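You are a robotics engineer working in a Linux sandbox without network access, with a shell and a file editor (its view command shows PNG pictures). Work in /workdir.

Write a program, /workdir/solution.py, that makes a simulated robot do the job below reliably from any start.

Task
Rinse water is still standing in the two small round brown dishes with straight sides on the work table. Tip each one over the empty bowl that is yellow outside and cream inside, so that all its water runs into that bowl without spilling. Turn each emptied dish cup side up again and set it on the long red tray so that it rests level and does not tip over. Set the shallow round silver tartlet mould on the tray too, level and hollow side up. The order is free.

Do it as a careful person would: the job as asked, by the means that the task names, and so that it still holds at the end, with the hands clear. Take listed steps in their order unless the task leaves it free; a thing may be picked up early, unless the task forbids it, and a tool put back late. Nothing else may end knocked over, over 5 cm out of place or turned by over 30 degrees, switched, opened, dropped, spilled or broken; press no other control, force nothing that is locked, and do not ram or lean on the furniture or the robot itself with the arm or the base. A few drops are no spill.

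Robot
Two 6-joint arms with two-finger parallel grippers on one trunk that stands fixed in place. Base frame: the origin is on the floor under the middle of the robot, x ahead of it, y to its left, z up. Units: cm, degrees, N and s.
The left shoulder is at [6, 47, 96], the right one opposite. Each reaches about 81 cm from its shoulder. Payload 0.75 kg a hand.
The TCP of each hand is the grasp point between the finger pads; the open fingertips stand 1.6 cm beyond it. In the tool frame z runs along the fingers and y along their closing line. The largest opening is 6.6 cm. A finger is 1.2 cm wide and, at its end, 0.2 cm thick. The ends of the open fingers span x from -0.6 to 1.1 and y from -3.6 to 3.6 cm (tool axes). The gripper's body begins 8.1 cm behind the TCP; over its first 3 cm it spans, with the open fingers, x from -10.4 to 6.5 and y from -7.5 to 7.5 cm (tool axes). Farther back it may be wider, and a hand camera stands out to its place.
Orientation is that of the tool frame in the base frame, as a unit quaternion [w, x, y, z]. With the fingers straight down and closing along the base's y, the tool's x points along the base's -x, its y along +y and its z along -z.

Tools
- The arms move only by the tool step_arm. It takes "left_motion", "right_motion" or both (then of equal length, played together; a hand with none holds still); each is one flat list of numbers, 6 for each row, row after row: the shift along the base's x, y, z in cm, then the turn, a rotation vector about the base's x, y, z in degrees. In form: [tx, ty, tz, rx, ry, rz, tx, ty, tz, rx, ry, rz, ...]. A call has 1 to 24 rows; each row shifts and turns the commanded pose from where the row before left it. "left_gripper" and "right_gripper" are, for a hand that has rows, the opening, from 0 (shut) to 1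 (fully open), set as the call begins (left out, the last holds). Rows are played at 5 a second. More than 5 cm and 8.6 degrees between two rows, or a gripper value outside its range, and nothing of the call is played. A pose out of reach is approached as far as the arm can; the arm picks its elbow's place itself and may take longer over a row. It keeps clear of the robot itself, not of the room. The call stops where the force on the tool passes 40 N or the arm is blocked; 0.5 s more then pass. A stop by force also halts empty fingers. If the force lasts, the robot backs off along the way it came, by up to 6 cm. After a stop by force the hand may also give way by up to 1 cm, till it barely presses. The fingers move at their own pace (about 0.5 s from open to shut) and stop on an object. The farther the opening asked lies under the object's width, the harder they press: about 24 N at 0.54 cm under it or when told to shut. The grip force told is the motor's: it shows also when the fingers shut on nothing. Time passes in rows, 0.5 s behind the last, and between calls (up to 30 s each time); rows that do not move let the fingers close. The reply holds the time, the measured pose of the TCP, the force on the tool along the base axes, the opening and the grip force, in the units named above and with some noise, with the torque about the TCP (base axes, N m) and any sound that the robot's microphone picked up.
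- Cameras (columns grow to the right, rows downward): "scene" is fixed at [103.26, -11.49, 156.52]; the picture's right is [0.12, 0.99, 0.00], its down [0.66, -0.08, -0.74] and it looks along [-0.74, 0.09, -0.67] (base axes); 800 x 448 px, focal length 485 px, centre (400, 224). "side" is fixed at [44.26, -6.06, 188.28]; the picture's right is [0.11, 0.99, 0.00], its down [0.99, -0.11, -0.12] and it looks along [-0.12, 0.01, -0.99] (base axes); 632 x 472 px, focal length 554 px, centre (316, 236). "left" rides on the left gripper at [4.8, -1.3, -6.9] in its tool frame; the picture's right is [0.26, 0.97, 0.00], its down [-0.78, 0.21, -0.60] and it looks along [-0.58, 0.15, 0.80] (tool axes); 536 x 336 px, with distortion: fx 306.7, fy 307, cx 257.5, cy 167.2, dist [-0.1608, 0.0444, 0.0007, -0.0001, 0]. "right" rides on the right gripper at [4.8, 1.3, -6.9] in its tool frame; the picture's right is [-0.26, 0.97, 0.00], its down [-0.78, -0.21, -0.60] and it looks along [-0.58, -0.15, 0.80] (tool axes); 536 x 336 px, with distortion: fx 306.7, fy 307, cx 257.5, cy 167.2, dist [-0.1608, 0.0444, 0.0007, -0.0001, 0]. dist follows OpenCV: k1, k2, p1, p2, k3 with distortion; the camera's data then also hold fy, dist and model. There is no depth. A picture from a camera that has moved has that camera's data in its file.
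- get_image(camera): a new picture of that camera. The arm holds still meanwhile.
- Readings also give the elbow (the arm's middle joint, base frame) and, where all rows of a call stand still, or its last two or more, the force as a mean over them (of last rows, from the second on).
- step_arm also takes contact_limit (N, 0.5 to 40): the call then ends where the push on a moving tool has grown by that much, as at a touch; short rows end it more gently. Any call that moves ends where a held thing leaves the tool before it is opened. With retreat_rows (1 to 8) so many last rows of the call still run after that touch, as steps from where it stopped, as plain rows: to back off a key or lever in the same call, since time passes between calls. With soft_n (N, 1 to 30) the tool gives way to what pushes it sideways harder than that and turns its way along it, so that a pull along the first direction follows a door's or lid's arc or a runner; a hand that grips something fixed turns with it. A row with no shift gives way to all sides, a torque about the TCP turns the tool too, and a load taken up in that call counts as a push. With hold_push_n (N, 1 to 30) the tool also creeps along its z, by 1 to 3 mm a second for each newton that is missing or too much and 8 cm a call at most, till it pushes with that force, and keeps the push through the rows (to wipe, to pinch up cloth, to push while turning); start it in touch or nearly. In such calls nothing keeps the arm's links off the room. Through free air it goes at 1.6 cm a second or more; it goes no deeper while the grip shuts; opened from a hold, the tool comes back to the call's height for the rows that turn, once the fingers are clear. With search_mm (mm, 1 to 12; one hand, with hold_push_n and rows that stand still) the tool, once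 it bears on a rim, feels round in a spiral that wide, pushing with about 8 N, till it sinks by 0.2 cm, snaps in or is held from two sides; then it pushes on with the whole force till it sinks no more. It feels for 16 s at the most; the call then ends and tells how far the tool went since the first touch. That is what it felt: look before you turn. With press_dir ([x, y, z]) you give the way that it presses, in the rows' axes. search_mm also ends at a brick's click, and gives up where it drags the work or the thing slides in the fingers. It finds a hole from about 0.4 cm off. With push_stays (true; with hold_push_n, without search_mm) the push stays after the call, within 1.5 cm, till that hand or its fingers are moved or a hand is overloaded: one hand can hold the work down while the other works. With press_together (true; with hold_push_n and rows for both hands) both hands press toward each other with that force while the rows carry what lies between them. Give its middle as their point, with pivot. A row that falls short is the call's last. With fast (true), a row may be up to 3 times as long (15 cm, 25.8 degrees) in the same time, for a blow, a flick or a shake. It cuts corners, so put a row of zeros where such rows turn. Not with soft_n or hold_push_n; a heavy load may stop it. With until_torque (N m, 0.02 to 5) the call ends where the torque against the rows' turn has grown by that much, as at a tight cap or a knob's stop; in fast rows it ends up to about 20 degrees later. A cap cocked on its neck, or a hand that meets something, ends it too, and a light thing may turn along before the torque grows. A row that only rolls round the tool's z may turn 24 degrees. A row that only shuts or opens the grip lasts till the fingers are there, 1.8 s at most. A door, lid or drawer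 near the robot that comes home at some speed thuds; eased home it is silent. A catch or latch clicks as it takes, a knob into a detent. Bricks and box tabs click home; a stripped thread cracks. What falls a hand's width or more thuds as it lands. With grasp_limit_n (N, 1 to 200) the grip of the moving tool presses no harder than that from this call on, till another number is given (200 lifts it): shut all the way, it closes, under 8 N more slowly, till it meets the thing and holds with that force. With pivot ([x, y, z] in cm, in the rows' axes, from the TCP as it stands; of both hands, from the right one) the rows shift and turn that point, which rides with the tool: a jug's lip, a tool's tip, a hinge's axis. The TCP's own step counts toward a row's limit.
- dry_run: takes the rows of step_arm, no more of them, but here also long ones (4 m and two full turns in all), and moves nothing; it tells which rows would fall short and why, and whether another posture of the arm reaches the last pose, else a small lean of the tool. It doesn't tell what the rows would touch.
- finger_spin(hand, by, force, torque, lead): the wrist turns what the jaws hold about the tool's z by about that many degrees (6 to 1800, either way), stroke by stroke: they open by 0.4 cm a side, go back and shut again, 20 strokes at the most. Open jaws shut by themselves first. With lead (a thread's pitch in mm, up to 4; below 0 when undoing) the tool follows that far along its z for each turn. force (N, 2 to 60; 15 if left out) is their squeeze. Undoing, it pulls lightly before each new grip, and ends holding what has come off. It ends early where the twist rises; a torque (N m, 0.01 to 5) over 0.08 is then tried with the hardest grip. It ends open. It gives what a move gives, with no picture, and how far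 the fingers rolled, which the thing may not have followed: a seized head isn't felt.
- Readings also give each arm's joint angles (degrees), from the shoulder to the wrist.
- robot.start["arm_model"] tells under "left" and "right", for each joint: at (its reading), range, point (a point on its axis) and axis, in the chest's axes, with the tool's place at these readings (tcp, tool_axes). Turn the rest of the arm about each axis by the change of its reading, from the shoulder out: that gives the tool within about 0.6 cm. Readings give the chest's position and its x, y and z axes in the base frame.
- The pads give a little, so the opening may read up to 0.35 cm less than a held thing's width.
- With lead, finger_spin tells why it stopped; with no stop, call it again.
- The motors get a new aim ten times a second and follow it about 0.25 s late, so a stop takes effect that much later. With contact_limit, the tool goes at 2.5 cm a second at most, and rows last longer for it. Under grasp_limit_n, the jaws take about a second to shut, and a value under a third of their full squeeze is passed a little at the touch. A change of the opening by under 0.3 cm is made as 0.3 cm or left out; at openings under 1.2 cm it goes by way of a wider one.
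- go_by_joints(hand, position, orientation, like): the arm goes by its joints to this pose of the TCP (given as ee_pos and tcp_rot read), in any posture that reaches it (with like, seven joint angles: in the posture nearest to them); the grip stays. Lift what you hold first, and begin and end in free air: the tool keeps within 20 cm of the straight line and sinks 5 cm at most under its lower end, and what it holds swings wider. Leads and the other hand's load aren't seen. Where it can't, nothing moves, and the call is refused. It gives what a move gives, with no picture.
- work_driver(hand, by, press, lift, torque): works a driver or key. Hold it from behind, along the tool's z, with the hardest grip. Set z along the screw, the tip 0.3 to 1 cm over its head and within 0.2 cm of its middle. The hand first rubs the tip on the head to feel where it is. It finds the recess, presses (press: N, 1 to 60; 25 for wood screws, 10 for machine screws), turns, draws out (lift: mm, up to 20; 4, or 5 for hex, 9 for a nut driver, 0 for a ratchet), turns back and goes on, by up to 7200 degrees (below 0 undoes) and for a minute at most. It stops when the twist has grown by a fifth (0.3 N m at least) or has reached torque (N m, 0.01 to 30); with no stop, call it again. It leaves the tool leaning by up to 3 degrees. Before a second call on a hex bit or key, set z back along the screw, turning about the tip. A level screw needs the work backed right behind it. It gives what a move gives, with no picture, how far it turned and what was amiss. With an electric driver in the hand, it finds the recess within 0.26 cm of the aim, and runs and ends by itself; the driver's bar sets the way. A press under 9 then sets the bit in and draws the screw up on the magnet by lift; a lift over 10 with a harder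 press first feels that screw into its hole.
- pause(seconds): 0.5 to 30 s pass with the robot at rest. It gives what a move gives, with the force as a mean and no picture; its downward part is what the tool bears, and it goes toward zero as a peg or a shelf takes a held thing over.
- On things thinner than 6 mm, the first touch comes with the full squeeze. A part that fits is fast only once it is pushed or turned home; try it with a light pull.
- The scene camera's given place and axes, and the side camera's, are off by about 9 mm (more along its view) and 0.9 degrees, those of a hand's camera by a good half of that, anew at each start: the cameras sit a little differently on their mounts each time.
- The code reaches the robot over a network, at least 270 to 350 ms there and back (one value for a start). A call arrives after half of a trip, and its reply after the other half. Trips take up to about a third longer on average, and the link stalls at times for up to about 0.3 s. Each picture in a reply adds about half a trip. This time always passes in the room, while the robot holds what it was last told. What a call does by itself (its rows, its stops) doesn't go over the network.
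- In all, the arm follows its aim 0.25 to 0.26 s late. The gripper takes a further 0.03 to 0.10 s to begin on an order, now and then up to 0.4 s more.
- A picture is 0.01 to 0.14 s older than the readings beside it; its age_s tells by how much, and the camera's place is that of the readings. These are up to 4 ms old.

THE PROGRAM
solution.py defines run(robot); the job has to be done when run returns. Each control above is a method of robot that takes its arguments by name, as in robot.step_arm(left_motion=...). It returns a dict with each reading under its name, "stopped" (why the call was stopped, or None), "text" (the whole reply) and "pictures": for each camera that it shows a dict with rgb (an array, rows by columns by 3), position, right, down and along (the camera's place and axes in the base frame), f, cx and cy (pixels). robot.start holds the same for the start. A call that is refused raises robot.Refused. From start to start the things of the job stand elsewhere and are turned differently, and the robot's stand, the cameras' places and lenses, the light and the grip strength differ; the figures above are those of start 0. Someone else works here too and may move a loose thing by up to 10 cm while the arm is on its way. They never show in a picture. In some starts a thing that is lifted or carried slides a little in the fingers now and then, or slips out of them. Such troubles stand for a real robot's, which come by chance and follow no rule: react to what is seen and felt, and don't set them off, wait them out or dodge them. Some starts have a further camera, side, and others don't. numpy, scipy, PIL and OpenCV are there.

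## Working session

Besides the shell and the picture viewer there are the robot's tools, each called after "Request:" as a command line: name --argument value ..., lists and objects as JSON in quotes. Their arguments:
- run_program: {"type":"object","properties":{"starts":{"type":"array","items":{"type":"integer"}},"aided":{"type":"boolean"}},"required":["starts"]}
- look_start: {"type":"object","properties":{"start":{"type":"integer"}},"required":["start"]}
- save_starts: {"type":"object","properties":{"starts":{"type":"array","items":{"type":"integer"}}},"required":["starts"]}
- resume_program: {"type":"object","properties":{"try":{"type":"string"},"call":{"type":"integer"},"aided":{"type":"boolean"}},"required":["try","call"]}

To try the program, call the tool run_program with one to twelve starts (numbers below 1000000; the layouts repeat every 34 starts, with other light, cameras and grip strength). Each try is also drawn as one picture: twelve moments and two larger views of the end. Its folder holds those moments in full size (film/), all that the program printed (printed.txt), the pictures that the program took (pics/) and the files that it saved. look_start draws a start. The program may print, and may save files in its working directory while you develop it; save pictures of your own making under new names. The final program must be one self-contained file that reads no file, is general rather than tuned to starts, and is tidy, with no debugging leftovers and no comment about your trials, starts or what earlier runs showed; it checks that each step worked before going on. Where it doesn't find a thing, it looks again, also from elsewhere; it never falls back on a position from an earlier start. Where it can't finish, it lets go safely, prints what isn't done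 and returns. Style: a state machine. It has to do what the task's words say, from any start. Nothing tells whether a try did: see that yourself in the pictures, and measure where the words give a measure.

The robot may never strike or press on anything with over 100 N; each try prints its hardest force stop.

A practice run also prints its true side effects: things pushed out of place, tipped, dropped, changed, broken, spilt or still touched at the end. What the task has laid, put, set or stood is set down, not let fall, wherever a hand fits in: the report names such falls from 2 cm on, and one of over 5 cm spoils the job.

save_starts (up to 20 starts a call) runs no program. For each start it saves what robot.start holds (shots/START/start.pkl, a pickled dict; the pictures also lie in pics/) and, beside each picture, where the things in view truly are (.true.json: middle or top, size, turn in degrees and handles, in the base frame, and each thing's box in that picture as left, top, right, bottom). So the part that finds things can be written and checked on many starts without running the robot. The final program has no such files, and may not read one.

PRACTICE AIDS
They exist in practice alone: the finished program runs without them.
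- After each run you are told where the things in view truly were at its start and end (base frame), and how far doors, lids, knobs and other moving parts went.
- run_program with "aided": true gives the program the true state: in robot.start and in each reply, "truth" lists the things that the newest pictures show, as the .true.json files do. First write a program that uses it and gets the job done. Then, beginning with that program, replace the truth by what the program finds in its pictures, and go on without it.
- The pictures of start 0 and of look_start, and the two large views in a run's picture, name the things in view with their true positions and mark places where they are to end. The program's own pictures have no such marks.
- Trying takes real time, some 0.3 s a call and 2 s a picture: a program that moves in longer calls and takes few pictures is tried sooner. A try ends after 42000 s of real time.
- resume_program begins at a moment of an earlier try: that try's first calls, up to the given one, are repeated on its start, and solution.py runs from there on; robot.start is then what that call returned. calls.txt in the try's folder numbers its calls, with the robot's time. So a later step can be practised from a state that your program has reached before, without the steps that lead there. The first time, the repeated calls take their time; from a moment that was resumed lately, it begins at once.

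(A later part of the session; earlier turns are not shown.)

Request:
run_program --starts '[210,211,212,223,228,235,214,215,217,218,220,221]' --aided true

```text
start 210: the program ran to its end; ended at 238 s after 125 calls; force stops 0; side effects: something was spilt; picture: runs/011_start210/film.png
truly, at the start (base frame, cm): ramekin middle [33.7, 5.6, 82.1], turned 171.0 degrees; yellow prep bowl middle [35.4, -8.3, 83.1], turned -174.0 degrees; serving tray middle [54.0, -1.5, 81.4], turned 180.0 degrees; ramekin middle [35.0, -23.8, 82.1], turned -168.0 degrees; tartlet mould middle [35.6, 37.5, 81.0], turned -110.0 degrees
truly, at the end (base frame, cm): ramekin middle [52.9, -10.9, 82.5], turned 165.0 degrees; yellow prep bowl middle [35.4, -8.3, 83.1], turned -174.0 degrees; serving tray middle [53.3, -1.6, 81.4], turned -179.0 degrees; ramekin middle [50.7, 0.7, 82.5], turned -100.0 degrees; tartlet mould middle [52.6, 15.9, 81.4], turned -135.0 degrees
truly, parts that move: pepper mill crank turns from 0 (shut) to 360 (open) degrees: -0 at the start, -0 to -0 on the way, -0 at the end; cherry stoner plunger slides from 0 (shut) to 34 (open) mm: -0 at the start, -0 to -0 on the way, -0 at the end; dial turns from 0 (shut) to 355 (open) degrees: 0 at the start, 0 to 0 on the way, 0 at the end; nutcracker lever turns from 0 (shut) to 75 (open) degrees: -0 at the start, -0 to -0 on the way, -0 at the end
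[0s #-1] (side camera hidden)
[17s #8] line_up: the mould has left its place
[237s #125] Done: both dishes are emptied and on the tray with the mould.

start 211: the program ran to its end; ended at 287 s after 159 calls; force stops 0; side effects: none; picture: runs/011_start211/film.png
truly, at the start (base frame, cm): ramekin middle [41.6, 18.5, 82.1], turned -14.0 degrees; yellow prep bowl middle [41.0, -5.0, 83.1], turned 90.0 degrees; serving tray middle [59.0, -1.5, 81.4], turned -180.0 degrees; ramekin middle [41.7, -37.5, 82.1], turned 3.0 degrees; tartlet mould middle [55.8, 34.9, 81.0], turned 2.0 degrees
truly, at the end (base frame, cm): ramekin middle [56.9, 5.0, 82.5], turned -39.0 degrees; yellow prep bowl middle [41.0, -5.0, 83.1], turned 90.0 degrees; serving tray middle [58.6, -1.0, 81.4], turned -179.0 degrees; ramekin middle [58.3, -10.0, 82.5], turned 65.0 degrees; tartlet mould middle [57.1, 16.1, 81.4], turned -33.0 degrees
truly, parts that move: pepper mill crank turns from 0 (shut) to 360 (open) degrees: -0 at the start, -0 to -0 on the way, -0 at the end; cherry stoner plunger slides from 0 (shut) to 34 (open) mm: -0 at the start, -0 to -0 on the way, -0 at the end; dial turns from 0 (shut) to 355 (open) degrees: 0 at the start, 0 to 0 on the way, 0 at the end; nutcracker lever turns from 0 (shut) to 75 (open) degrees: -0 at the start, -0 to -0 on the way, -0 at the end
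[25s #15] lift: the mould is not in the fingers
[285s #159] Done: both dishes are emptied and on the tray with the mould.

start 212: the program ran to its end; ended at 262 s after 152 calls; force stops 0; side effects: something was spilt; picture: runs/011_start212/film.png
truly, at the start (base frame, cm): ramekin middle [36.5, 16.2, 82.1], turned 165.0 degrees; yellow prep bowl middle [36.0, -5.0, 83.1], turned 90.0 degrees; serving tray middle [54.0, -1.5, 81.4], turned -180.0 degrees; ramekin middle [44.3, -33.8, 82.1], turned 152.0 degrees; tartlet mould middle [46.0, 32.7, 81.0], turned -150.0 degrees
truly, at the end (base frame, cm): ramekin middle [52.9, 3.9, 82.5], turned -155.0 degrees; yellow prep bowl middle [36.0, -5.0, 83.1], turned 90.0 degrees; serving tray middle [53.8, -1.3, 81.4], turned -180.0 degrees; ramekin middle [54.2, -8.5, 82.5], turned 144.0 degrees; tartlet mould middle [53.8, 15.7, 81.4], turned 173.0 degrees
truly, parts that move: pepper mill crank turns from 0 (shut) to 360 (open) degrees: -0 at the start, -0 to -0 on the way, -0 at the end; cherry stoner plunger slides from 0 (shut) to 34 (open) mm: -0 at the start, -0 to -0 on the way, -0 at the end; dial turns from 0 (shut) to 355 (open) degrees: 0 at the start, 0 to 0 on the way, 0 at the end; coffee mill crank turns from 0 (shut) to 360 (open) degrees: -0 at the start, -0 to -0 on the way, -0 at the end; nutcracker lever turns from 0 (shut) to 75 (open) degrees: -0 at the start, -0 to -0 on the way, -0 at the end
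[23s #14] lift: the mould is not in the fingers
[260s #152] Done: both dishes are emptied and on the tray with the mould.

start 223: the program ran to its end; ended at 294 s after 159 calls; force stops 0; side effects: something was spilt; picture: runs/011_start223/film.png
truly, at the start (base frame, cm): ramekin middle [35.7, 15.3, 82.1], turned 57.0 degrees; yellow prep bowl middle [35.4, -11.0, 83.1], turned -174.0 degrees; serving tray middle [54.0, -1.5, 81.4], turned 180.0 degrees; ramekin middle [35.1, -37.8, 82.1], turned 105.0 degrees; tartlet mould middle [42.4, 33.2, 81.0], turned -8.0 degrees
truly, at the end (base frame, cm): ramekin middle [52.6, -7.8, 82.5], turned 9.0 degrees; yellow prep bowl middle [35.4, -11.0, 83.1], turned -174.0 degrees; serving tray middle [53.9, -1.3, 81.4], turned -180.0 degrees; ramekin middle [53.2, -18.6, 82.5], turned 76.0 degrees; tartlet mould middle [52.8, 15.6, 81.4], turned -53.0 degrees
truly, parts that move: pepper mill crank turns from 0 (shut) to 360 (open) degrees: -0 at the start, -0 to -0 on the way, -0 at the end; cherry stoner plunger slides from 0 (shut) to 34 (open) mm: -0 at the start, -0 to -0 on the way, -0 at the end; dial turns from 0 (shut) to 355 (open) degrees: 0 at the start, 0 to 0 on the way, 0 at the end; nutcracker lever turns from 0 (shut) to 75 (open) degrees: -0 at the start, -0 to -0 on the way, -0 at the end
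[28s #16] over_tray: the mould is not in the fingers
[50s #25] approach: the mould is not where it was seen
[293s #159] Done: both dishes are emptied and on the tray with the mould.

start 228: the program ran to its end; ended at 230 s after 120 calls; force stops 0; side effects: none; picture: runs/011_start228/film.png
truly, at the start (base frame, cm): ramekin middle [34.2, 9.8, 82.1], turned 122.0 degrees; yellow prep bowl middle [35.6, -5.4, 83.1], turned -90.0 degrees; serving tray middle [54.0, -1.5, 81.4], turned -180.0 degrees; ramekin middle [48.6, -33.8, 82.1], turned -62.0 degrees; tartlet mould middle [41.3, 35.1, 81.0], turned -48.0 degrees
truly, at the end (base frame, cm): ramekin middle [54.5, -8.6, 82.5], turned 107.0 degrees; yellow prep bowl middle [35.6, -5.4, 83.1], turned -90.0 degrees; serving tray middle [53.9, -1.3, 81.4], turned -180.0 degrees; ramekin middle [53.7, -18.9, 82.5], turned -61.0 degrees; tartlet mould middle [54.2, 17.0, 81.4], turned -20.0 degrees
truly, parts that move: pepper mill crank turns from 0 (shut) to 360 (open) degrees: -0 at the start, -0 to -0 on the way, -0 at the end; cherry stoner plunger slides from 0 (shut) to 34 (open) mm: -0 at the start, -0 to -0 on the way, -0 at the end; dial turns from 0 (shut) to 355 (open) degrees: 0 at the start, 0 to 0 on the way, 0 at the end; nutcracker lever turns from 0 (shut) to 75 (open) degrees: -0 at the start, -0 to -0 on the way, -0 at the end
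[0s #-1] (side camera hidden)
[230s #120] Done: both dishes are emptied and on the tray with the mould.

start 235: the program ran to its end; ended at 265 s after 140 calls; force stops 0; side effects: none; picture: runs/011_start235/film.png
truly, at the start (base frame, cm): ramekin middle [42.0, 18.1, 82.1], turned 63.0 degrees; yellow prep bowl middle [41.0, 0.0, 83.1], turned 90.0 degrees; serving tray middle [59.0, 3.5, 81.4], turned 180.0 degrees; ramekin middle [42.4, -32.3, 82.1], turned 94.0 degrees; tartlet mould middle [54.5, 44.4, 81.0], turned 171.0 degrees
truly, at the end (base frame, cm): ramekin middle [59.3, 8.8, 82.5], turned 27.0 degrees; yellow prep bowl middle [41.0, 0.0, 83.1], turned 90.0 degrees; serving tray middle [59.1, 3.5, 81.4], turned -180.0 degrees; ramekin middle [58.6, -11.8, 82.5], turned 150.0 degrees; tartlet mould middle [56.8, 20.4, 81.4], turned 122.0 degrees
truly, parts that move: pepper mill crank turns from 0 (shut) to 360 (open) degrees: -0 at the start, -0 to -0 on the way, -0 at the end; cherry stoner plunger slides from 0 (shut) to 34 (open) mm: -0 at the start, -0 to -0 on the way, -0 at the end; salad spinner basket turns from 0 (shut) to 360 (open) degrees: -0 at the start, -0 to -0 on the way, -0 at the end; dial turns from 0 (shut) to 355 (open) degrees: 0 at the start, 0 to 0 on the way, 0 at the end; nutcracker lever turns from 0 (shut) to 75 (open) degrees: -0 at the start, -0 to -0 on the way, -0 at the end
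[0s #-1] (side camera hidden)
[18s #8] line_up: the mould has left its place
[264s #140] Done: both dishes are emptied and on the tray with the mould.

start 214: the program ran to its end; ended at 259 s after 142 calls; force stops 0; side effects: none; picture: runs/011_start214/film.png
truly, at the start (base frame, cm): ramekin middle [34.8, 18.2, 82.1], turned 2.0 degrees; yellow prep bowl middle [35.8, -3.9, 83.1], turned -94.0 degrees; serving tray middle [54.0, 3.5, 81.4], turned 180.0 degrees; ramekin middle [41.2, -30.5, 82.1], turned 61.0 degrees; tartlet mould middle [38.2, 38.6, 81.0], turned 32.0 degrees; cherry stoner plunger middle [71.0, 26.0, 96.8], slid to -0.0 (shut 0.0, open 3.4)
truly, at the end (base frame, cm): ramekin middle [54.7, 6.1, 82.5], turned -27.0 degrees; yellow prep bowl middle [35.8, -3.9, 83.1], turned -94.0 degrees; serving tray middle [53.6, 3.9, 81.4], turned -179.0 degrees; ramekin middle [54.8, -9.8, 82.5], turned 105.0 degrees; tartlet mould middle [53.4, 18.7, 81.4], turned -46.0 degrees
truly, parts that move: cherry stoner plunger slides from 0 (shut) to 34 (open) mm: -0 at the start, -0 to -0 on the way, -0 at the end; pepper mill crank turns from 0 (shut) to 360 (open) degrees: -0 at the start, -0 to -0 on the way, -0 at the end; dial turns from 0 (shut) to 355 (open) degrees: 0 at the start, 0 to 0 on the way, 0 at the end; nutcracker lever turns from 0 (shut) to 75 (open) degrees: -0 at the start, -0 to -0 on the way, -0 at the end
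[0s #-1] (side camera hidden)
[28s #17] lift: the mould is not in the fingers
[258s #142] Done: both dishes are emptied and on the tray with the mould.

start 215: the program ran to its end; ended at 221 s after 122 calls; force stops 0; side effects: none; picture: runs/011_start215/film.png
truly, at the start (base frame, cm): ramekin middle [37.2, 17.2, 82.1], turned -53.0 degrees; yellow prep bowl middle [36.0, -5.0, 83.1], turned 90.0 degrees; serving tray middle [54.0, -1.5, 81.4], turned 180.0 degrees; ramekin middle [41.0, -34.8, 82.1], turned 66.0 degrees; tartlet mould middle [53.8, 38.4, 81.0], turned -83.0 degrees; cherry stoner plunger middle [71.0, 21.0, 96.8], slid to -0.0 (shut 0.0, open 3.4); pepper mill crank middle [65.0, 41.6, 95.5], turned to -0.0 degrees (shut 0.0, open 360.0)
truly, at the end (base frame, cm): ramekin middle [53.6, 5.6, 82.5], turned -82.0 degrees; yellow prep bowl middle [36.0, -5.0, 83.1], turned 90.0 degrees; serving tray middle [53.8, -1.2, 81.4], turned -180.0 degrees; ramekin middle [54.4, -10.0, 82.5], turned 118.0 degrees; tartlet mould middle [53.5, 17.5, 81.4], turned -123.0 degrees
truly, parts that move: cherry stoner plunger slides from 0 (shut) to 34 (open) mm: -0 at the start, -0 to -0 on the way, -0 at the end; pepper mill crank turns from 0 (shut) to 360 (open) degrees: -0 at the start, -0 to -0 on the way, -0 at the end; dial turns from 0 (shut) to 355 (open) degrees: 0 at the start, 0 to 0 on the way, 0 at the end; nutcracker lever turns from 0 (shut) to 75 (open) degrees: -0 at the start, -0 to -0 on the way, -0 at the end
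[0s #-1] (side camera hidden)
[220s #122] Done: both dishes are emptied and on the tray with the mould.

start 217: the program ran to its end; ended at 295 s after 155 calls; force stops 0; side effects: ramekin tipped; ramekin on the floor; ramekin was dropped, not set down; something was spilt; picture: runs/011_start217/film.png
truly, at the start (base frame, cm): ramekin middle [35.1, 21.5, 82.1], turned -174.0 degrees; yellow prep bowl middle [35.9, -2.1, 83.1], turned 95.0 degrees; serving tray middle [54.0, -1.5, 81.4], turned -180.0 degrees; ramekin middle [39.4, -33.8, 82.1], turned -170.0 degrees; tartlet mould middle [45.1, 39.3, 81.0], turned -173.0 degrees; cherry stoner plunger middle [71.0, 21.0, 96.8], slid to -0.0 (shut 0.0, open 3.4); pepper mill crank middle [65.0, 41.6, 95.5], turned to -0.0 degrees (shut 0.0, open 360.0)
truly, at the end (base frame, cm): ramekin middle [54.4, 2.7, 82.5], turned 154.0 degrees; yellow prep bowl middle [35.9, -2.1, 83.1], turned 95.0 degrees; serving tray middle [54.0, -1.5, 81.4], turned -180.0 degrees; tartlet mould middle [53.8, 15.6, 81.4], turned 123.0 degrees
truly, parts that move: cherry stoner plunger slides from 0 (shut) to 34 (open) mm: -0 at the start, -0 to -0 on the way, -0 at the end; pepper mill crank turns from 0 (shut) to 360 (open) degrees: -0 at the start, -0 to -0 on the way, -0 at the end; dial turns from 0 (shut) to 355 (open) degrees: 0 at the start, 0 to 0 on the way, 0 at the end; nutcracker lever turns from 0 (shut) to 75 (open) degrees: -0 at the start, -0 to -0 on the way, -0 at the end
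[184s #104] over_bowl: stopped in row 7 (right hand): the held thing left the tool; the commanded pose is now the measured
[241s #130] pour: stopped in row 16 (right hand): the held thing left the tool; the commanded pose is now the measured one
[261s #139] approach: the dish is not where it was seen
[291s #153] neither arm has a way to handle the dish
[291s #155] Not done: a dish is not on the tray

start 218: the program ran to its end; ended at 257 s after 140 calls; force stops 0; side effects: none; picture: runs/011_start218/film.png
truly, at the start (base frame, cm): ramekin middle [35.3, 28.9, 82.1], turned -108.0 degrees; yellow prep bowl middle [36.0, 0.0, 83.1], turned 90.0 degrees; serving tray middle [54.0, 3.5, 81.4], turned 180.0 degrees; ramekin middle [42.9, -29.9, 82.1], turned 144.0 degrees; tartlet mould middle [47.6, 42.8, 81.0], turned -39.0 degrees; cherry stoner plunger middle [71.0, 26.0, 96.8], slid to -0.0 (shut 0.0, open 3.4)
truly, at the end (base frame, cm): ramekin middle [54.9, 9.4, 82.5], turned -157.0 degrees; yellow prep bowl middle [36.0, 0.0, 83.1], turned 90.0 degrees; serving tray middle [54.0, 3.5, 81.4], turned -180.0 degrees; ramekin middle [53.8, -9.0, 82.5], turned -172.0 degrees; tartlet mould middle [53.2, 22.3, 81.4], turned -109.0 degrees
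truly, parts that move: cherry stoner plunger slides from 0 (shut) to 34 (open) mm: -0 at the start, -0 to -0 on the way, -0 at the end; pepper mill crank turns from 0 (shut) to 360 (open) degrees: -0 at the start, -0 to -0 on the way, -0 at the end; dial turns from 0 (shut) to 355 (open) degrees: 0 at the start, 0 to 0 on the way, 0 at the end; nutcracker lever turns from 0 (shut) to 75 (open) degrees: -0 at the start, -0 to -0 on the way, -0 at the end
[20s #10] line_up: the mould has left its place
[255s #140] Done: both dishes are emptied and on the tray with the mould.

start 220: the program ran to its end; ended at 243 s after 137 calls; force stops 0; side effects: none; picture: runs/011_start220/film.png
truly, at the start (base frame, cm): ramekin middle [33.6, 19.9, 82.1], turned -16.0 degrees; yellow prep bowl middle [36.0, -5.0, 83.1], turned 90.0 degrees; serving tray middle [54.0, -1.5, 81.4], turned -180.0 degrees; ramekin middle [36.2, -28.2, 82.1], turned -93.0 degrees; tartlet mould middle [50.7, 40.8, 81.0], turned 147.0 degrees
truly, at the end (base frame, cm): ramekin middle [52.4, 3.2, 82.5], turned -50.0 degrees; yellow prep bowl middle [36.0, -5.0, 83.1], turned 90.0 degrees; serving tray middle [53.8, -1.2, 81.4], turned -180.0 degrees; ramekin middle [53.2, -8.8, 82.5], turned -64.0 degrees; tartlet mould middle [52.4, 16.2, 81.4], turned 99.0 degrees
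truly, parts that move: pepper mill crank turns from 0 (shut) to 360 (open) degrees: -0 at the start, -0 to -0 on the way, -0 at the end; cherry stoner plunger slides from 0 (shut) to 34 (open) mm: -0 at the start, -0 to -0 on the way, -0 at the end; salad spinner lid crank turns from 0 (shut) to 360 (open) degrees: 0 at the start, 0 to 0 on the way, 0 at the end; dial turns from 0 (shut) to 355 (open) degrees: 0 at the start, 0 to 0 on the way, 0 at the end; nutcracker lever turns from 0 (shut) to 75 (open) degrees: -0 at the start, -0 to -0 on the way, -0 at the end
[241s #137] Done: both dishes are emptied and on the tray with the mould.

start 221: the program ran to its end; ended at 244 s after 136 calls; force stops 0; side effects: none; picture: runs/011_start221/film.png
truly, at the start (base frame, cm): ramekin middle [33.5, 17.6, 82.1], turned 174.0 degrees; yellow prep bowl middle [36.0, 0.0, 83.1], turned 90.0 degrees; serving tray middle [54.0, 3.5, 81.4], turned 180.0 degrees; ramekin middle [35.6, -31.1, 82.1], turned -34.0 degrees; tartlet mould middle [41.2, 38.8, 81.0], turned 3.0 degrees; cherry stoner plunger middle [71.0, 26.0, 96.8], slid to -0.0 (shut 0.0, open 3.4)
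truly, at the end (base frame, cm): ramekin middle [54.1, 8.8, 82.5], turned 154.0 degrees; yellow prep bowl middle [36.0, 0.0, 83.1], turned 90.0 degrees; serving tray middle [54.0, 3.5, 81.4], turned -180.0 degrees; ramekin middle [54.1, -8.4, 82.5], turned 5.0 degrees; tartlet mould middle [52.4, 21.4, 81.4], turned 6.0 degrees
truly, parts that move: cherry stoner plunger slides from 0 (shut) to 34 (open) mm: -0 at the start, -0 to -0 on the way, -0 at the end; pepper mill crank turns from 0 (shut) to 360 (open) degrees: -0 at the start, -0 to -0 on the way, -0 at the end; dial turns from 0 (shut) to 355 (open) degrees: 0 at the start, 0 to 0 on the way, 0 at the end; nutcracker lever turns from 0 (shut) to 75 (open) degrees: -0 at the start, -0 to -0 on the way, -0 at the end
[242s #136] Done: both dishes are emptied and on the tray with the mould.
```

```bash
cd /workdir && cp -r src src_v3 && for r in 210 212; do echo == $r; grep -v nudge runs/011_start$r/debug.txt | cut -c1-220; done
```

```text
== 210
>>> (side camera hidden)
[0s #1] survey
    [('mould', [37.0, 38.4], ''), ('dish', [34.8, 6.5], 'wet'), ('bowl', [36.8, -7.2], ''), ('dish', [35.9, -22.8], 'wet')] [55.1 -0.7]
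[0s #2] plan
    left mould grip y [ 0.91  0.   -0.42] z [-0.42  0.   -0.91]
[5s #3] approach
    measure #4 mould m 1.43 [35.8 37.4 82. ] moved [-1.2 -0.9  0.1] tilt 0.9 skew [-0.7 -1.4  0.6] mount [ 0.44 -0.04 -0.25] 0.79 err [ 0.2 -0.1  0. ]
[8s #6] line_up
    fit_standing #7 m 0.48 d(tool) [ 0.03 -0.3   0.15] dtilt 0.9 tilt 1 gap 3.18 err [-2.1  8.4  0. ] true [38.1, 28.8, 81.0] 0
>>> line_up: the mould has left its place
[17s #9] recover
[19s #10] survey
    [('mould', [38.3, 28.7], ''), ('dish', [33.6, 5.5], 'wet'), ('bowl', [35.6, -8.2], ''), ('dish', [34.7, -23.8], 'wet')] [53.9 -1.5]
[19s #11] plan
    left mould grip y [-0.91  0.    0.42] z [-0.42  0.   -0.91]
[19s #11] approach
    measure #12 mould m 1.31 [38.  29.1 81.9] moved [-0.3  0.4  0. ] tilt 1.1 skew [-1.2  0.4  1.4] mount [ 0.44 -0.04 -0.25] 0.79 err [-0.1  0.3 -0. ]
[26s #14] line_up
    fit_standing #15 m 2.38 d(tool) [ 0.72 -0.03  0.13] dtilt 0.5 tilt 1 gap 3.18 err [-0.1  1.  -0.3] true [38.1, 28.8, 81.0] 0
[30s #16] grasp
    hold #21 [3.  2.8 2.5 1.  0.8] tilt 1 gap 0.45 err [ 0.6  0.7 -0.4] true [37.6, 29.1, 81.0] 1
[40s #22] lift
    hold #23 [3.  2.8 2.4 1.  0.9] tilt 3 gap 0.45 err [ 0.4  0.4 -0.5] true [37.1, 30.0, 84.1] 1
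[43s #24] over_tray
    hold #25 [3.7 3.4 3.1 1.5 1.2] tilt 2 gap 0.45 err [ 0.4 -0.  -0.2] true [52.7, 16.4, 84.9] 2
[47s #27] place
[69s #40] inspect
    measure #41 mould m 1.32 [53.6 16.5 82.3] moved [-0.4  0.4  0. ] tilt 1.2 skew [-0.3  2.4  2.2] mount [ 0.44 -0.04 -0.25] 0.79 err [ 0.4  0.2 -0. ]
[71s #42] survey
    [('mould', [53.6, 16.5], 'placed'), ('dish', [33.4, 5.6], 'wet'), ('bowl', [35.4, -8.0], ''), ('dish', [34.6, -23.6], 'wet')] [53.5 -1.1]
[71s #43] plan
    right dish grip y [ 1.    0.   -0.07] z [-0.06 -0.37 -0.92]
[79s #44] sight_bowl
    measure #45 bowl m 1.49 [35.1 -7.3 86.8] moved [-0.3  0.7  0.7] tilt 1.1 skew [ 0.3  2.1 -0.2] mount [ 0.66 -0.02 -0.39] 0.70 err [-0.3  1.   0.7]
[84s #47] approach
    measure #48 dish m 1.46 [33.1  6.6 84.9] moved [-0.2  0.5  0.7] tilt 0.7 skew [ 0.3  3.3 -0.3] mount [ 0.66 -0.02 -0.39] 0.70 wet True err [-0.6  1.   0.7]
[89s #50] line_up
    fit_standing #51 m 1.97 d(tool) [-0.08  0.04  0.03] dtilt 0.7 tilt 1 gap 4.41 err [-0.6  1.1  0.6] true [33.7, 5.6, 82.1] 0
[94s #52] grasp
    hold #54 [2.  1.8 0.8 0.5 1. ] tilt 1 gap 0.32 err [-0.2  1.   0.6] true [33.5, 5.8, 82.1] 0
[100s #55] lift
    hold #56 [2.5 1.8 1.2 0.6 1. ] tilt 3 gap 0.32 err [-0.2  0.9  0.7] true [33.3, 5.5, 84.2] 3
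[103s #57] over_bowl
    hold #58 [2.3 2.  1.4 0.6 1.1] tilt 3 gap 0.32 err [-0.1  1.   0.8] true [30.7, -6.9, 90.5] 4
[107s #60] pour
    hold #61 [2.6 1.9 1.4 1.2 1.1] tilt 19 gap 0.32 err [0.4 0.7 0.5] true [29.7, -6.6, 91.8] 22
    hold #63 [2.7 2.  1.7 1.  0.7] tilt 69 gap 0.32 err [ 0.3  0.5 -0.5] true [30.9, -6.8, 94.2] 72
    hold #66 [2.4 2.  1.4 0.7 0.5] tilt 3 gap 0.32 err [-0.   1.   0.6] true [30.9, -7.0, 90.7] 4
[128s #67] over_tray
    hold #68 [2.2 1.9 1.6 0.8 0.8] tilt 2 gap 0.32 err [0.2 0.5 0.6] true [52.7, -10.9, 85.1] 4
[133s #70] place
[154s #82] inspect
    measure #83 dish m 2.52 [ 53.1 -10.1  85.1] moved [-0.3 -0.   0.5] tilt 0.3 skew [-0.1  3.7 -0.2] mount [ 0.66 -0.02 -0.39] 0.70 wet False err [-0.1  0.4  0.5]
[155s #84] survey
    [('mould', [53.6, 16.5], 'placed'), ('dish', [53.1, -10.1], 'placed'), ('bowl', [35.1, -7.3], ''), ('dish', [34.3, -23.0], 'wet')] [53.2 -0.4]
[155s #85] plan
    right dish grip y [ 1.    0.   -0.07] z [-0.06 -0.53 -0.85]
[155s #85] approach
    measure #86 dish m 1.12 [ 33.7 -22.5  84.2] moved [-0.7  0.4  0. ] tilt 1.3 skew [ 1.4  1.9 -1. ] mount [ 0.66 -0.02 -0.39] 0.70 wet True err [-1.3  1.3  0. ]
[162s #88] line_up
    fit_standing #89 m 1.94 d(tool) [-0.15 -0.17  0.03] dtilt 1.1 tilt 1 gap 4.41 err [-1.2  1.2  0. ] true [35.0, -23.8, 82.1] 0
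[167s #90] grasp
    hold #92 [1.8 1.1 0.7 0.8 0.9] tilt 1 gap 0.77 err [-1.2  0.8 -0.2] true [35.2, -23.3, 82.3] 3
[173s #93] lift
    hold #94 [1.8 1.2 0.7 0.8 0.9] tilt 2 gap 0.77 err [-1.   0.9 -0. ] true [34.6, -23.8, 85.0] 1
[176s #95] over_bowl
    hold #96 [1.8 1.1 0.3 0.4 0.6] tilt 1 gap 0.77 err [0.  0.7 0.7] true [30.7, -6.9, 92.1] 4
[180s #98] pour
    hold #99 [2.  1.2 0.8 0.9 0.9] tilt 19 gap 0.77 err [0.4 0.4 0.5] true [29.7, -6.4, 92.2] 22
    hold #101 [2.2 1.7 1.1 0.6 0.6] tilt 69 gap 0.77 err [ 0.3  0.4 -0.5] true [30.8, -6.5, 94.3] 72
    hold #104 [1.8 1.1 0.4 0.4 0.4] tilt 3 gap 0.77 err [-0.1  0.6  0.7] true [30.8, -6.6, 90.7] 5
[201s #105] over_tray
    hold #106 [1.7 1.4 0.7 0.7 0.8] tilt 2 gap 0.77 err [0.3 0.4 0.7] true [50.7, 0.8, 85.0] 5
[205s #108] place
[228s #121] inspect
    measure #122 dish m 1.67 [51.   1.1 85.1] moved [-0.5 -0.3  0.5] tilt 1.2 skew [-0.5  2.4  0.1] mount [ 0.66 -0.02 -0.39] 0.70 wet False err [0.3 0.4 0.5]
[230s #123] survey
    [('mould', [53.6, 16.5], 'placed'), ('dish', [53.1, -10.1], 'placed'), ('bowl', [35.1, -7.3], ''), ('dish', [51.0, 1.1], 'placed')] [52.5 -0.6]
[230s #124] clear_hands
[237s #125] survey
    [('mould', [53.6, 16.5], 'placed'), ('dish', [53.1, -10.1], 'placed'), ('bowl', [35.1, -7.3], ''), ('dish', [51.0, 1.1], 'placed')] [52.5 -0.6]
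>>> Done: both dishes are emptied and on the tray with the mould.
== 212
[0s #1] survey
    [('mould', [45.2, 33.5], ''), ('dish', [43.9, -34.3], 'wet'), ('bowl', [35.5, -5.1], ''), ('dish', [36.5, 16.0], 'wet')] [53.6 -1.9]
[0s #3] plan
    left mould grip y [ 0.91  0.   -0.42] z [-0.42  0.   -0.91]
[6s #4] approach
    measure #5 mould m 1.55 [45.7 32.9 81.9] moved [ 0.5 -0.6  0. ] tilt 0.4 skew [-0.5  0.6 -0.3] mount [0.05 0.14 0.29] 0.68 err [-0.3  0.2 -0. ]
[9s #8] line_up
    fit_standing #9 m 2.08 d(tool) [ 0.58 -0.27  0.06] dtilt 0.1 tilt 0 gap 3.21 err [-0.6 -0.4 -0.7] true [46.0, 32.7, 81.0] 0
[15s #10] grasp
    hold #12 [0.6 0.7 0.7 0.7 0.7] tilt 1 gap 0.0 err [ 0.5 -1.6 -3.3] true [45.0, 33.9, 83.6] 63
[20s #13] lift
    hold #14 [1.6 1.7 1.6 1.7 1.8] tilt 1 gap 0.0 err [-1.7  0.7  2.2] true [46.8, 31.7, 81.0] 0
>>> lift: the mould is not in the fingers
[23s #15] recover
[31s #18] survey
    [('mould', [46.6, 31.8], ''), ('dish', [44.5, -35.0], 'wet'), ('bowl', [36.3, -6.2], ''), ('dish', [36.5, 15.5], 'wet')] [54.2 -2.6]
[31s #20] plan
    left mould grip y [-0.91  0.    0.42] z [-0.42  0.   -0.91]
[31s #20] approach
    measure #21 mould m 1.02 [46.8 31.8 81.9] moved [0.3 0.  0. ] tilt 1.2 skew [ 0.6 -1.3 -1.1] mount [0.05 0.14 0.29] 0.68 err [ 0.   0.1 -0. ]
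[38s #24] line_up
    fit_standing #25 m 2.43 d(tool) [-0.19  0.44 -0.12] dtilt 1.1 tilt 1 gap 3.19 err [ 0.4 -0.  -0. ] true [46.8, 31.7, 81.0] 0
    fit_standing #27 m 2.46 d(tool) [0.02 0.03 0.02] dtilt 1.6 tilt 2 gap 3.19 err [ 0.5  0.  -0. ] true [46.8, 31.7, 81.0] 0
[46s #28] grasp
    hold #33 [2.7 2.3 2.2 0.7 0.7] tilt 2 gap 0.54 err [ 1.  -0.1 -0.1] true [46.5, 31.7, 81.0] 0
[55s #34] lift
    hold #35 [2.6 2.2 1.  1.  0.9] tilt 3 gap 0.51 err [ 1.  -0.2 -0.3] true [46.1, 32.0, 83.8] 1
[58s #36] over_tray
    hold #37 [3.1 2.8 1.5 1.1 0.8] tilt 3 gap 0.51 err [ 0.3 -0.7 -0.5] true [53.3, 16.3, 85.0] 2
[61s #40] place
[82s #52] inspect
    measure #53 mould m 2.21 [53.8 15.6 81.9] moved [-0.7  0.9 -0.4] tilt 0.6 skew [-0.4 -1.8 -1.3] mount [0.05 0.14 0.29] 0.68 err [-0.  -0.1 -0.4]
[84s #54] survey
    [('mould', [53.8, 15.6], 'placed'), ('dish', [44.6, -35.0], 'wet'), ('bowl', [36.4, -6.2], ''), ('dish', [37.2, 15.5], 'wet')] [54.2 -2.5]
[84s #56] plan
    left dish grip y [-1.    0.    0.07] z [-0.06  0.53 -0.85]
[84s #56] sight_bowl
    measure #57 bowl m 1.63 [36.4 -4.8 86.1] moved [-0.   1.4  0. ] tilt 0.9 skew [ 1.  -1.3 -2. ] mount [0.05 0.14 0.29] 0.68 err [ 0.4  0.2 -0. ]
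[90s #60] approach
    measure #61 dish m 1.75 [36.1 16.4 84.2] moved [-1.1  0.4  0. ] tilt 0.3 skew [ 0.6 -1.  -1.8] mount [0.05 0.14 0.29] 0.68 wet True err [-0.4  0.2  0. ]
[97s #64] line_up
    fit_standing #65 m 1.88 d(tool) [-0.22  0.33  0.07] dtilt 0.2 tilt 0 gap 4.37 err [-0.1 -0.  -0.3] true [36.5, 16.2, 82.1] 0
    fit_standing #67 m 1.92 d(tool) [ 0.    0.01 -0.03] dtilt 0.5 tilt 1 gap 4.37 err [-0.1 -0.1 -0.2] true [36.5, 16.2, 82.1] 0
[106s #68] grasp
    hold #70 [1.6 0.9 0.9 0.6 0.9] tilt 2 gap 0.54 err [ 0.1 -0.2 -0.5] true [36.3, 16.3, 82.2] 1
[111s #71] lift
    hold #72 [1.8 1.4 0.9 0.7 0.9] tilt 3 gap 0.54 err [ 0.2 -0.1 -0.5] true [35.9, 16.5, 84.7] 0
[114s #73] over_bowl
    hold #74 [1.7 1.6 0.6 0.9 1. ] tilt 1 gap 0.54 err [ 0.8  0.2 -0.5] true [31.2, -6.9, 93.1] 1
[119s #77] pour
    hold #78 [1.8 1.5 1.2 1.3 1.2] tilt 19 gap 0.54 err [ 0.6  0.2 -0.8] true [31.0, -7.3, 92.1] 18
    hold #80 [2.  1.6 0.9 0.8 0.9] tilt 68 gap 0.51 err [-0.2 -0.1 -1.1] true [32.6, -6.6, 94.4] 67
    hold #83 [1.8 1.7 0.6 0.9 1. ] tilt 2 gap 0.51 err [ 0.8  0.2 -0.5] true [31.3, -6.9, 92.6] 1
[140s #84] over_tray
    hold #85 [1.4 1.4 0.8 0.8 1. ] tilt 2 gap 0.51 err [ 0.7  0.1 -0.4] true [52.0, 4.3, 85.7] 1
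[144s #88] place
[164s #100] inspect
    measure #101 dish m 2.25 [52.8  4.1 84.4] moved [-1.1  0.2 -0.2] tilt 0.5 skew [ 1.5 -1.2 -2.2] mount [0.05 0.14 0.29] 0.68 wet False err [-0.1  0.2 -0.2]
[166s #102] survey
    [('mould', [53.8, 15.6], 'placed'), ('dish', [44.0, -34.1], 'wet'), ('bowl', [36.4, -4.8], ''), ('dish', [52.8, 4.1], 'placed')] [53.6 -1.7]
[166s #104] plan
    right dish grip y [ 1.    0.   -0.07] z [-0.06 -0.37 -0.92]
[175s #105] sight_bowl
    measure #106 bowl m 1.89 [36.2 -6.1 86.2] moved [-0.1 -1.3  0.1] tilt 0.8 skew [ 1.3 -0.3 -0.5] mount [-0.02  0.02 -0.53] 0.70 err [ 0.2 -1.1  0.1]
[179s #109] approach
    measure #110 dish m 1.33 [ 44.8 -34.2  84.3] moved [0.6 0.3 0.1] tilt 1.0 skew [ 1.8  1.4 -0.8] mount [-0.02  0.02 -0.53] 0.70 wet True err [ 0.5 -0.4  0.1]
[186s #113] line_up
    fit_standing #114 m 2.13 d(tool) [ 0.18  0.36 -0.2 ] dtilt 1.0 tilt 1 gap 4.4 err [ 0.1 -0.4  0.2] true [44.3, -33.8, 82.1] 0
[192s #115] grasp
    hold #117 [1.8 1.4 0.7 0.7 0.9] tilt 1 gap 0.73 err [ 0.2 -0.8  0.1] true [44.1, -33.4, 82.1] 0
[197s #118] lift
    hold #119 [1.9 1.5 0.7 0.7 0.8] tilt 3 gap 0.73 err [ 0.1 -0.8 -0. ] true [43.7, -33.6, 84.8] 1
[200s #120] over_bowl
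    hold #121 [1.8 1.4 0.8 0.6 0.8] tilt 1 gap 0.73 err [ 0.2 -1.  -0.2] true [31.9, -3.6, 92.4] 2
[206s #124] pour
    hold #125 [1.7 1.5 0.7 0.8 0.9] tilt 18 gap 0.73 err [ 0.2 -0.7 -0.1] true [31.2, -3.4, 91.9] 16
    hold #127 [2.  1.6 0.9 0.5 0.4] tilt 68 gap 0.7 err [ 0.4 -0.5  0.2] true [32.0, -4.1, 92.9] 66
    hold #130 [1.8 1.5 0.8 0.3 0.3] tilt 2 gap 0.7 err [ 0.2 -1.  -0.2] true [31.9, -3.4, 91.1] 2
[227s #131] over_tray
    hold #132 [2.2 1.7 1.  0.5 0.7] tilt 2 gap 0.7 err [ 0.1 -0.9 -0. ] true [53.1, -9.0, 85.5] 1
[232s #135] place
[251s #146] inspect
    measure #147 dish m 2.29 [54.6 -9.3 84.6] moved [0.1 0.  0. ] tilt 0.3 skew [ 2.1  1.  -0.9] mount [-0.02  0.02 -0.53] 0.70 wet False err [ 0.4 -0.8  0. ]
[252s #148] survey
    [('mould', [53.8, 15.6], 'placed'), ('dish', [54.6, -9.3], 'placed'), ('bowl', [36.2, -6.1], ''), ('dish', [52.8, 4.1], 'placed')] [54.1 -1.7]
[252s #150] clear_hands
[260s #151] survey
    [('mould', [53.8, 15.6], 'placed'), ('dish', [54.6, -9.3], 'placed'), ('bowl', [36.2, -6.1], ''), ('dish', [52.8, 4.1], 'placed')] [54.1 -1.8]
>>> Done: both dishes are emptied and on the tray with the mould.
```

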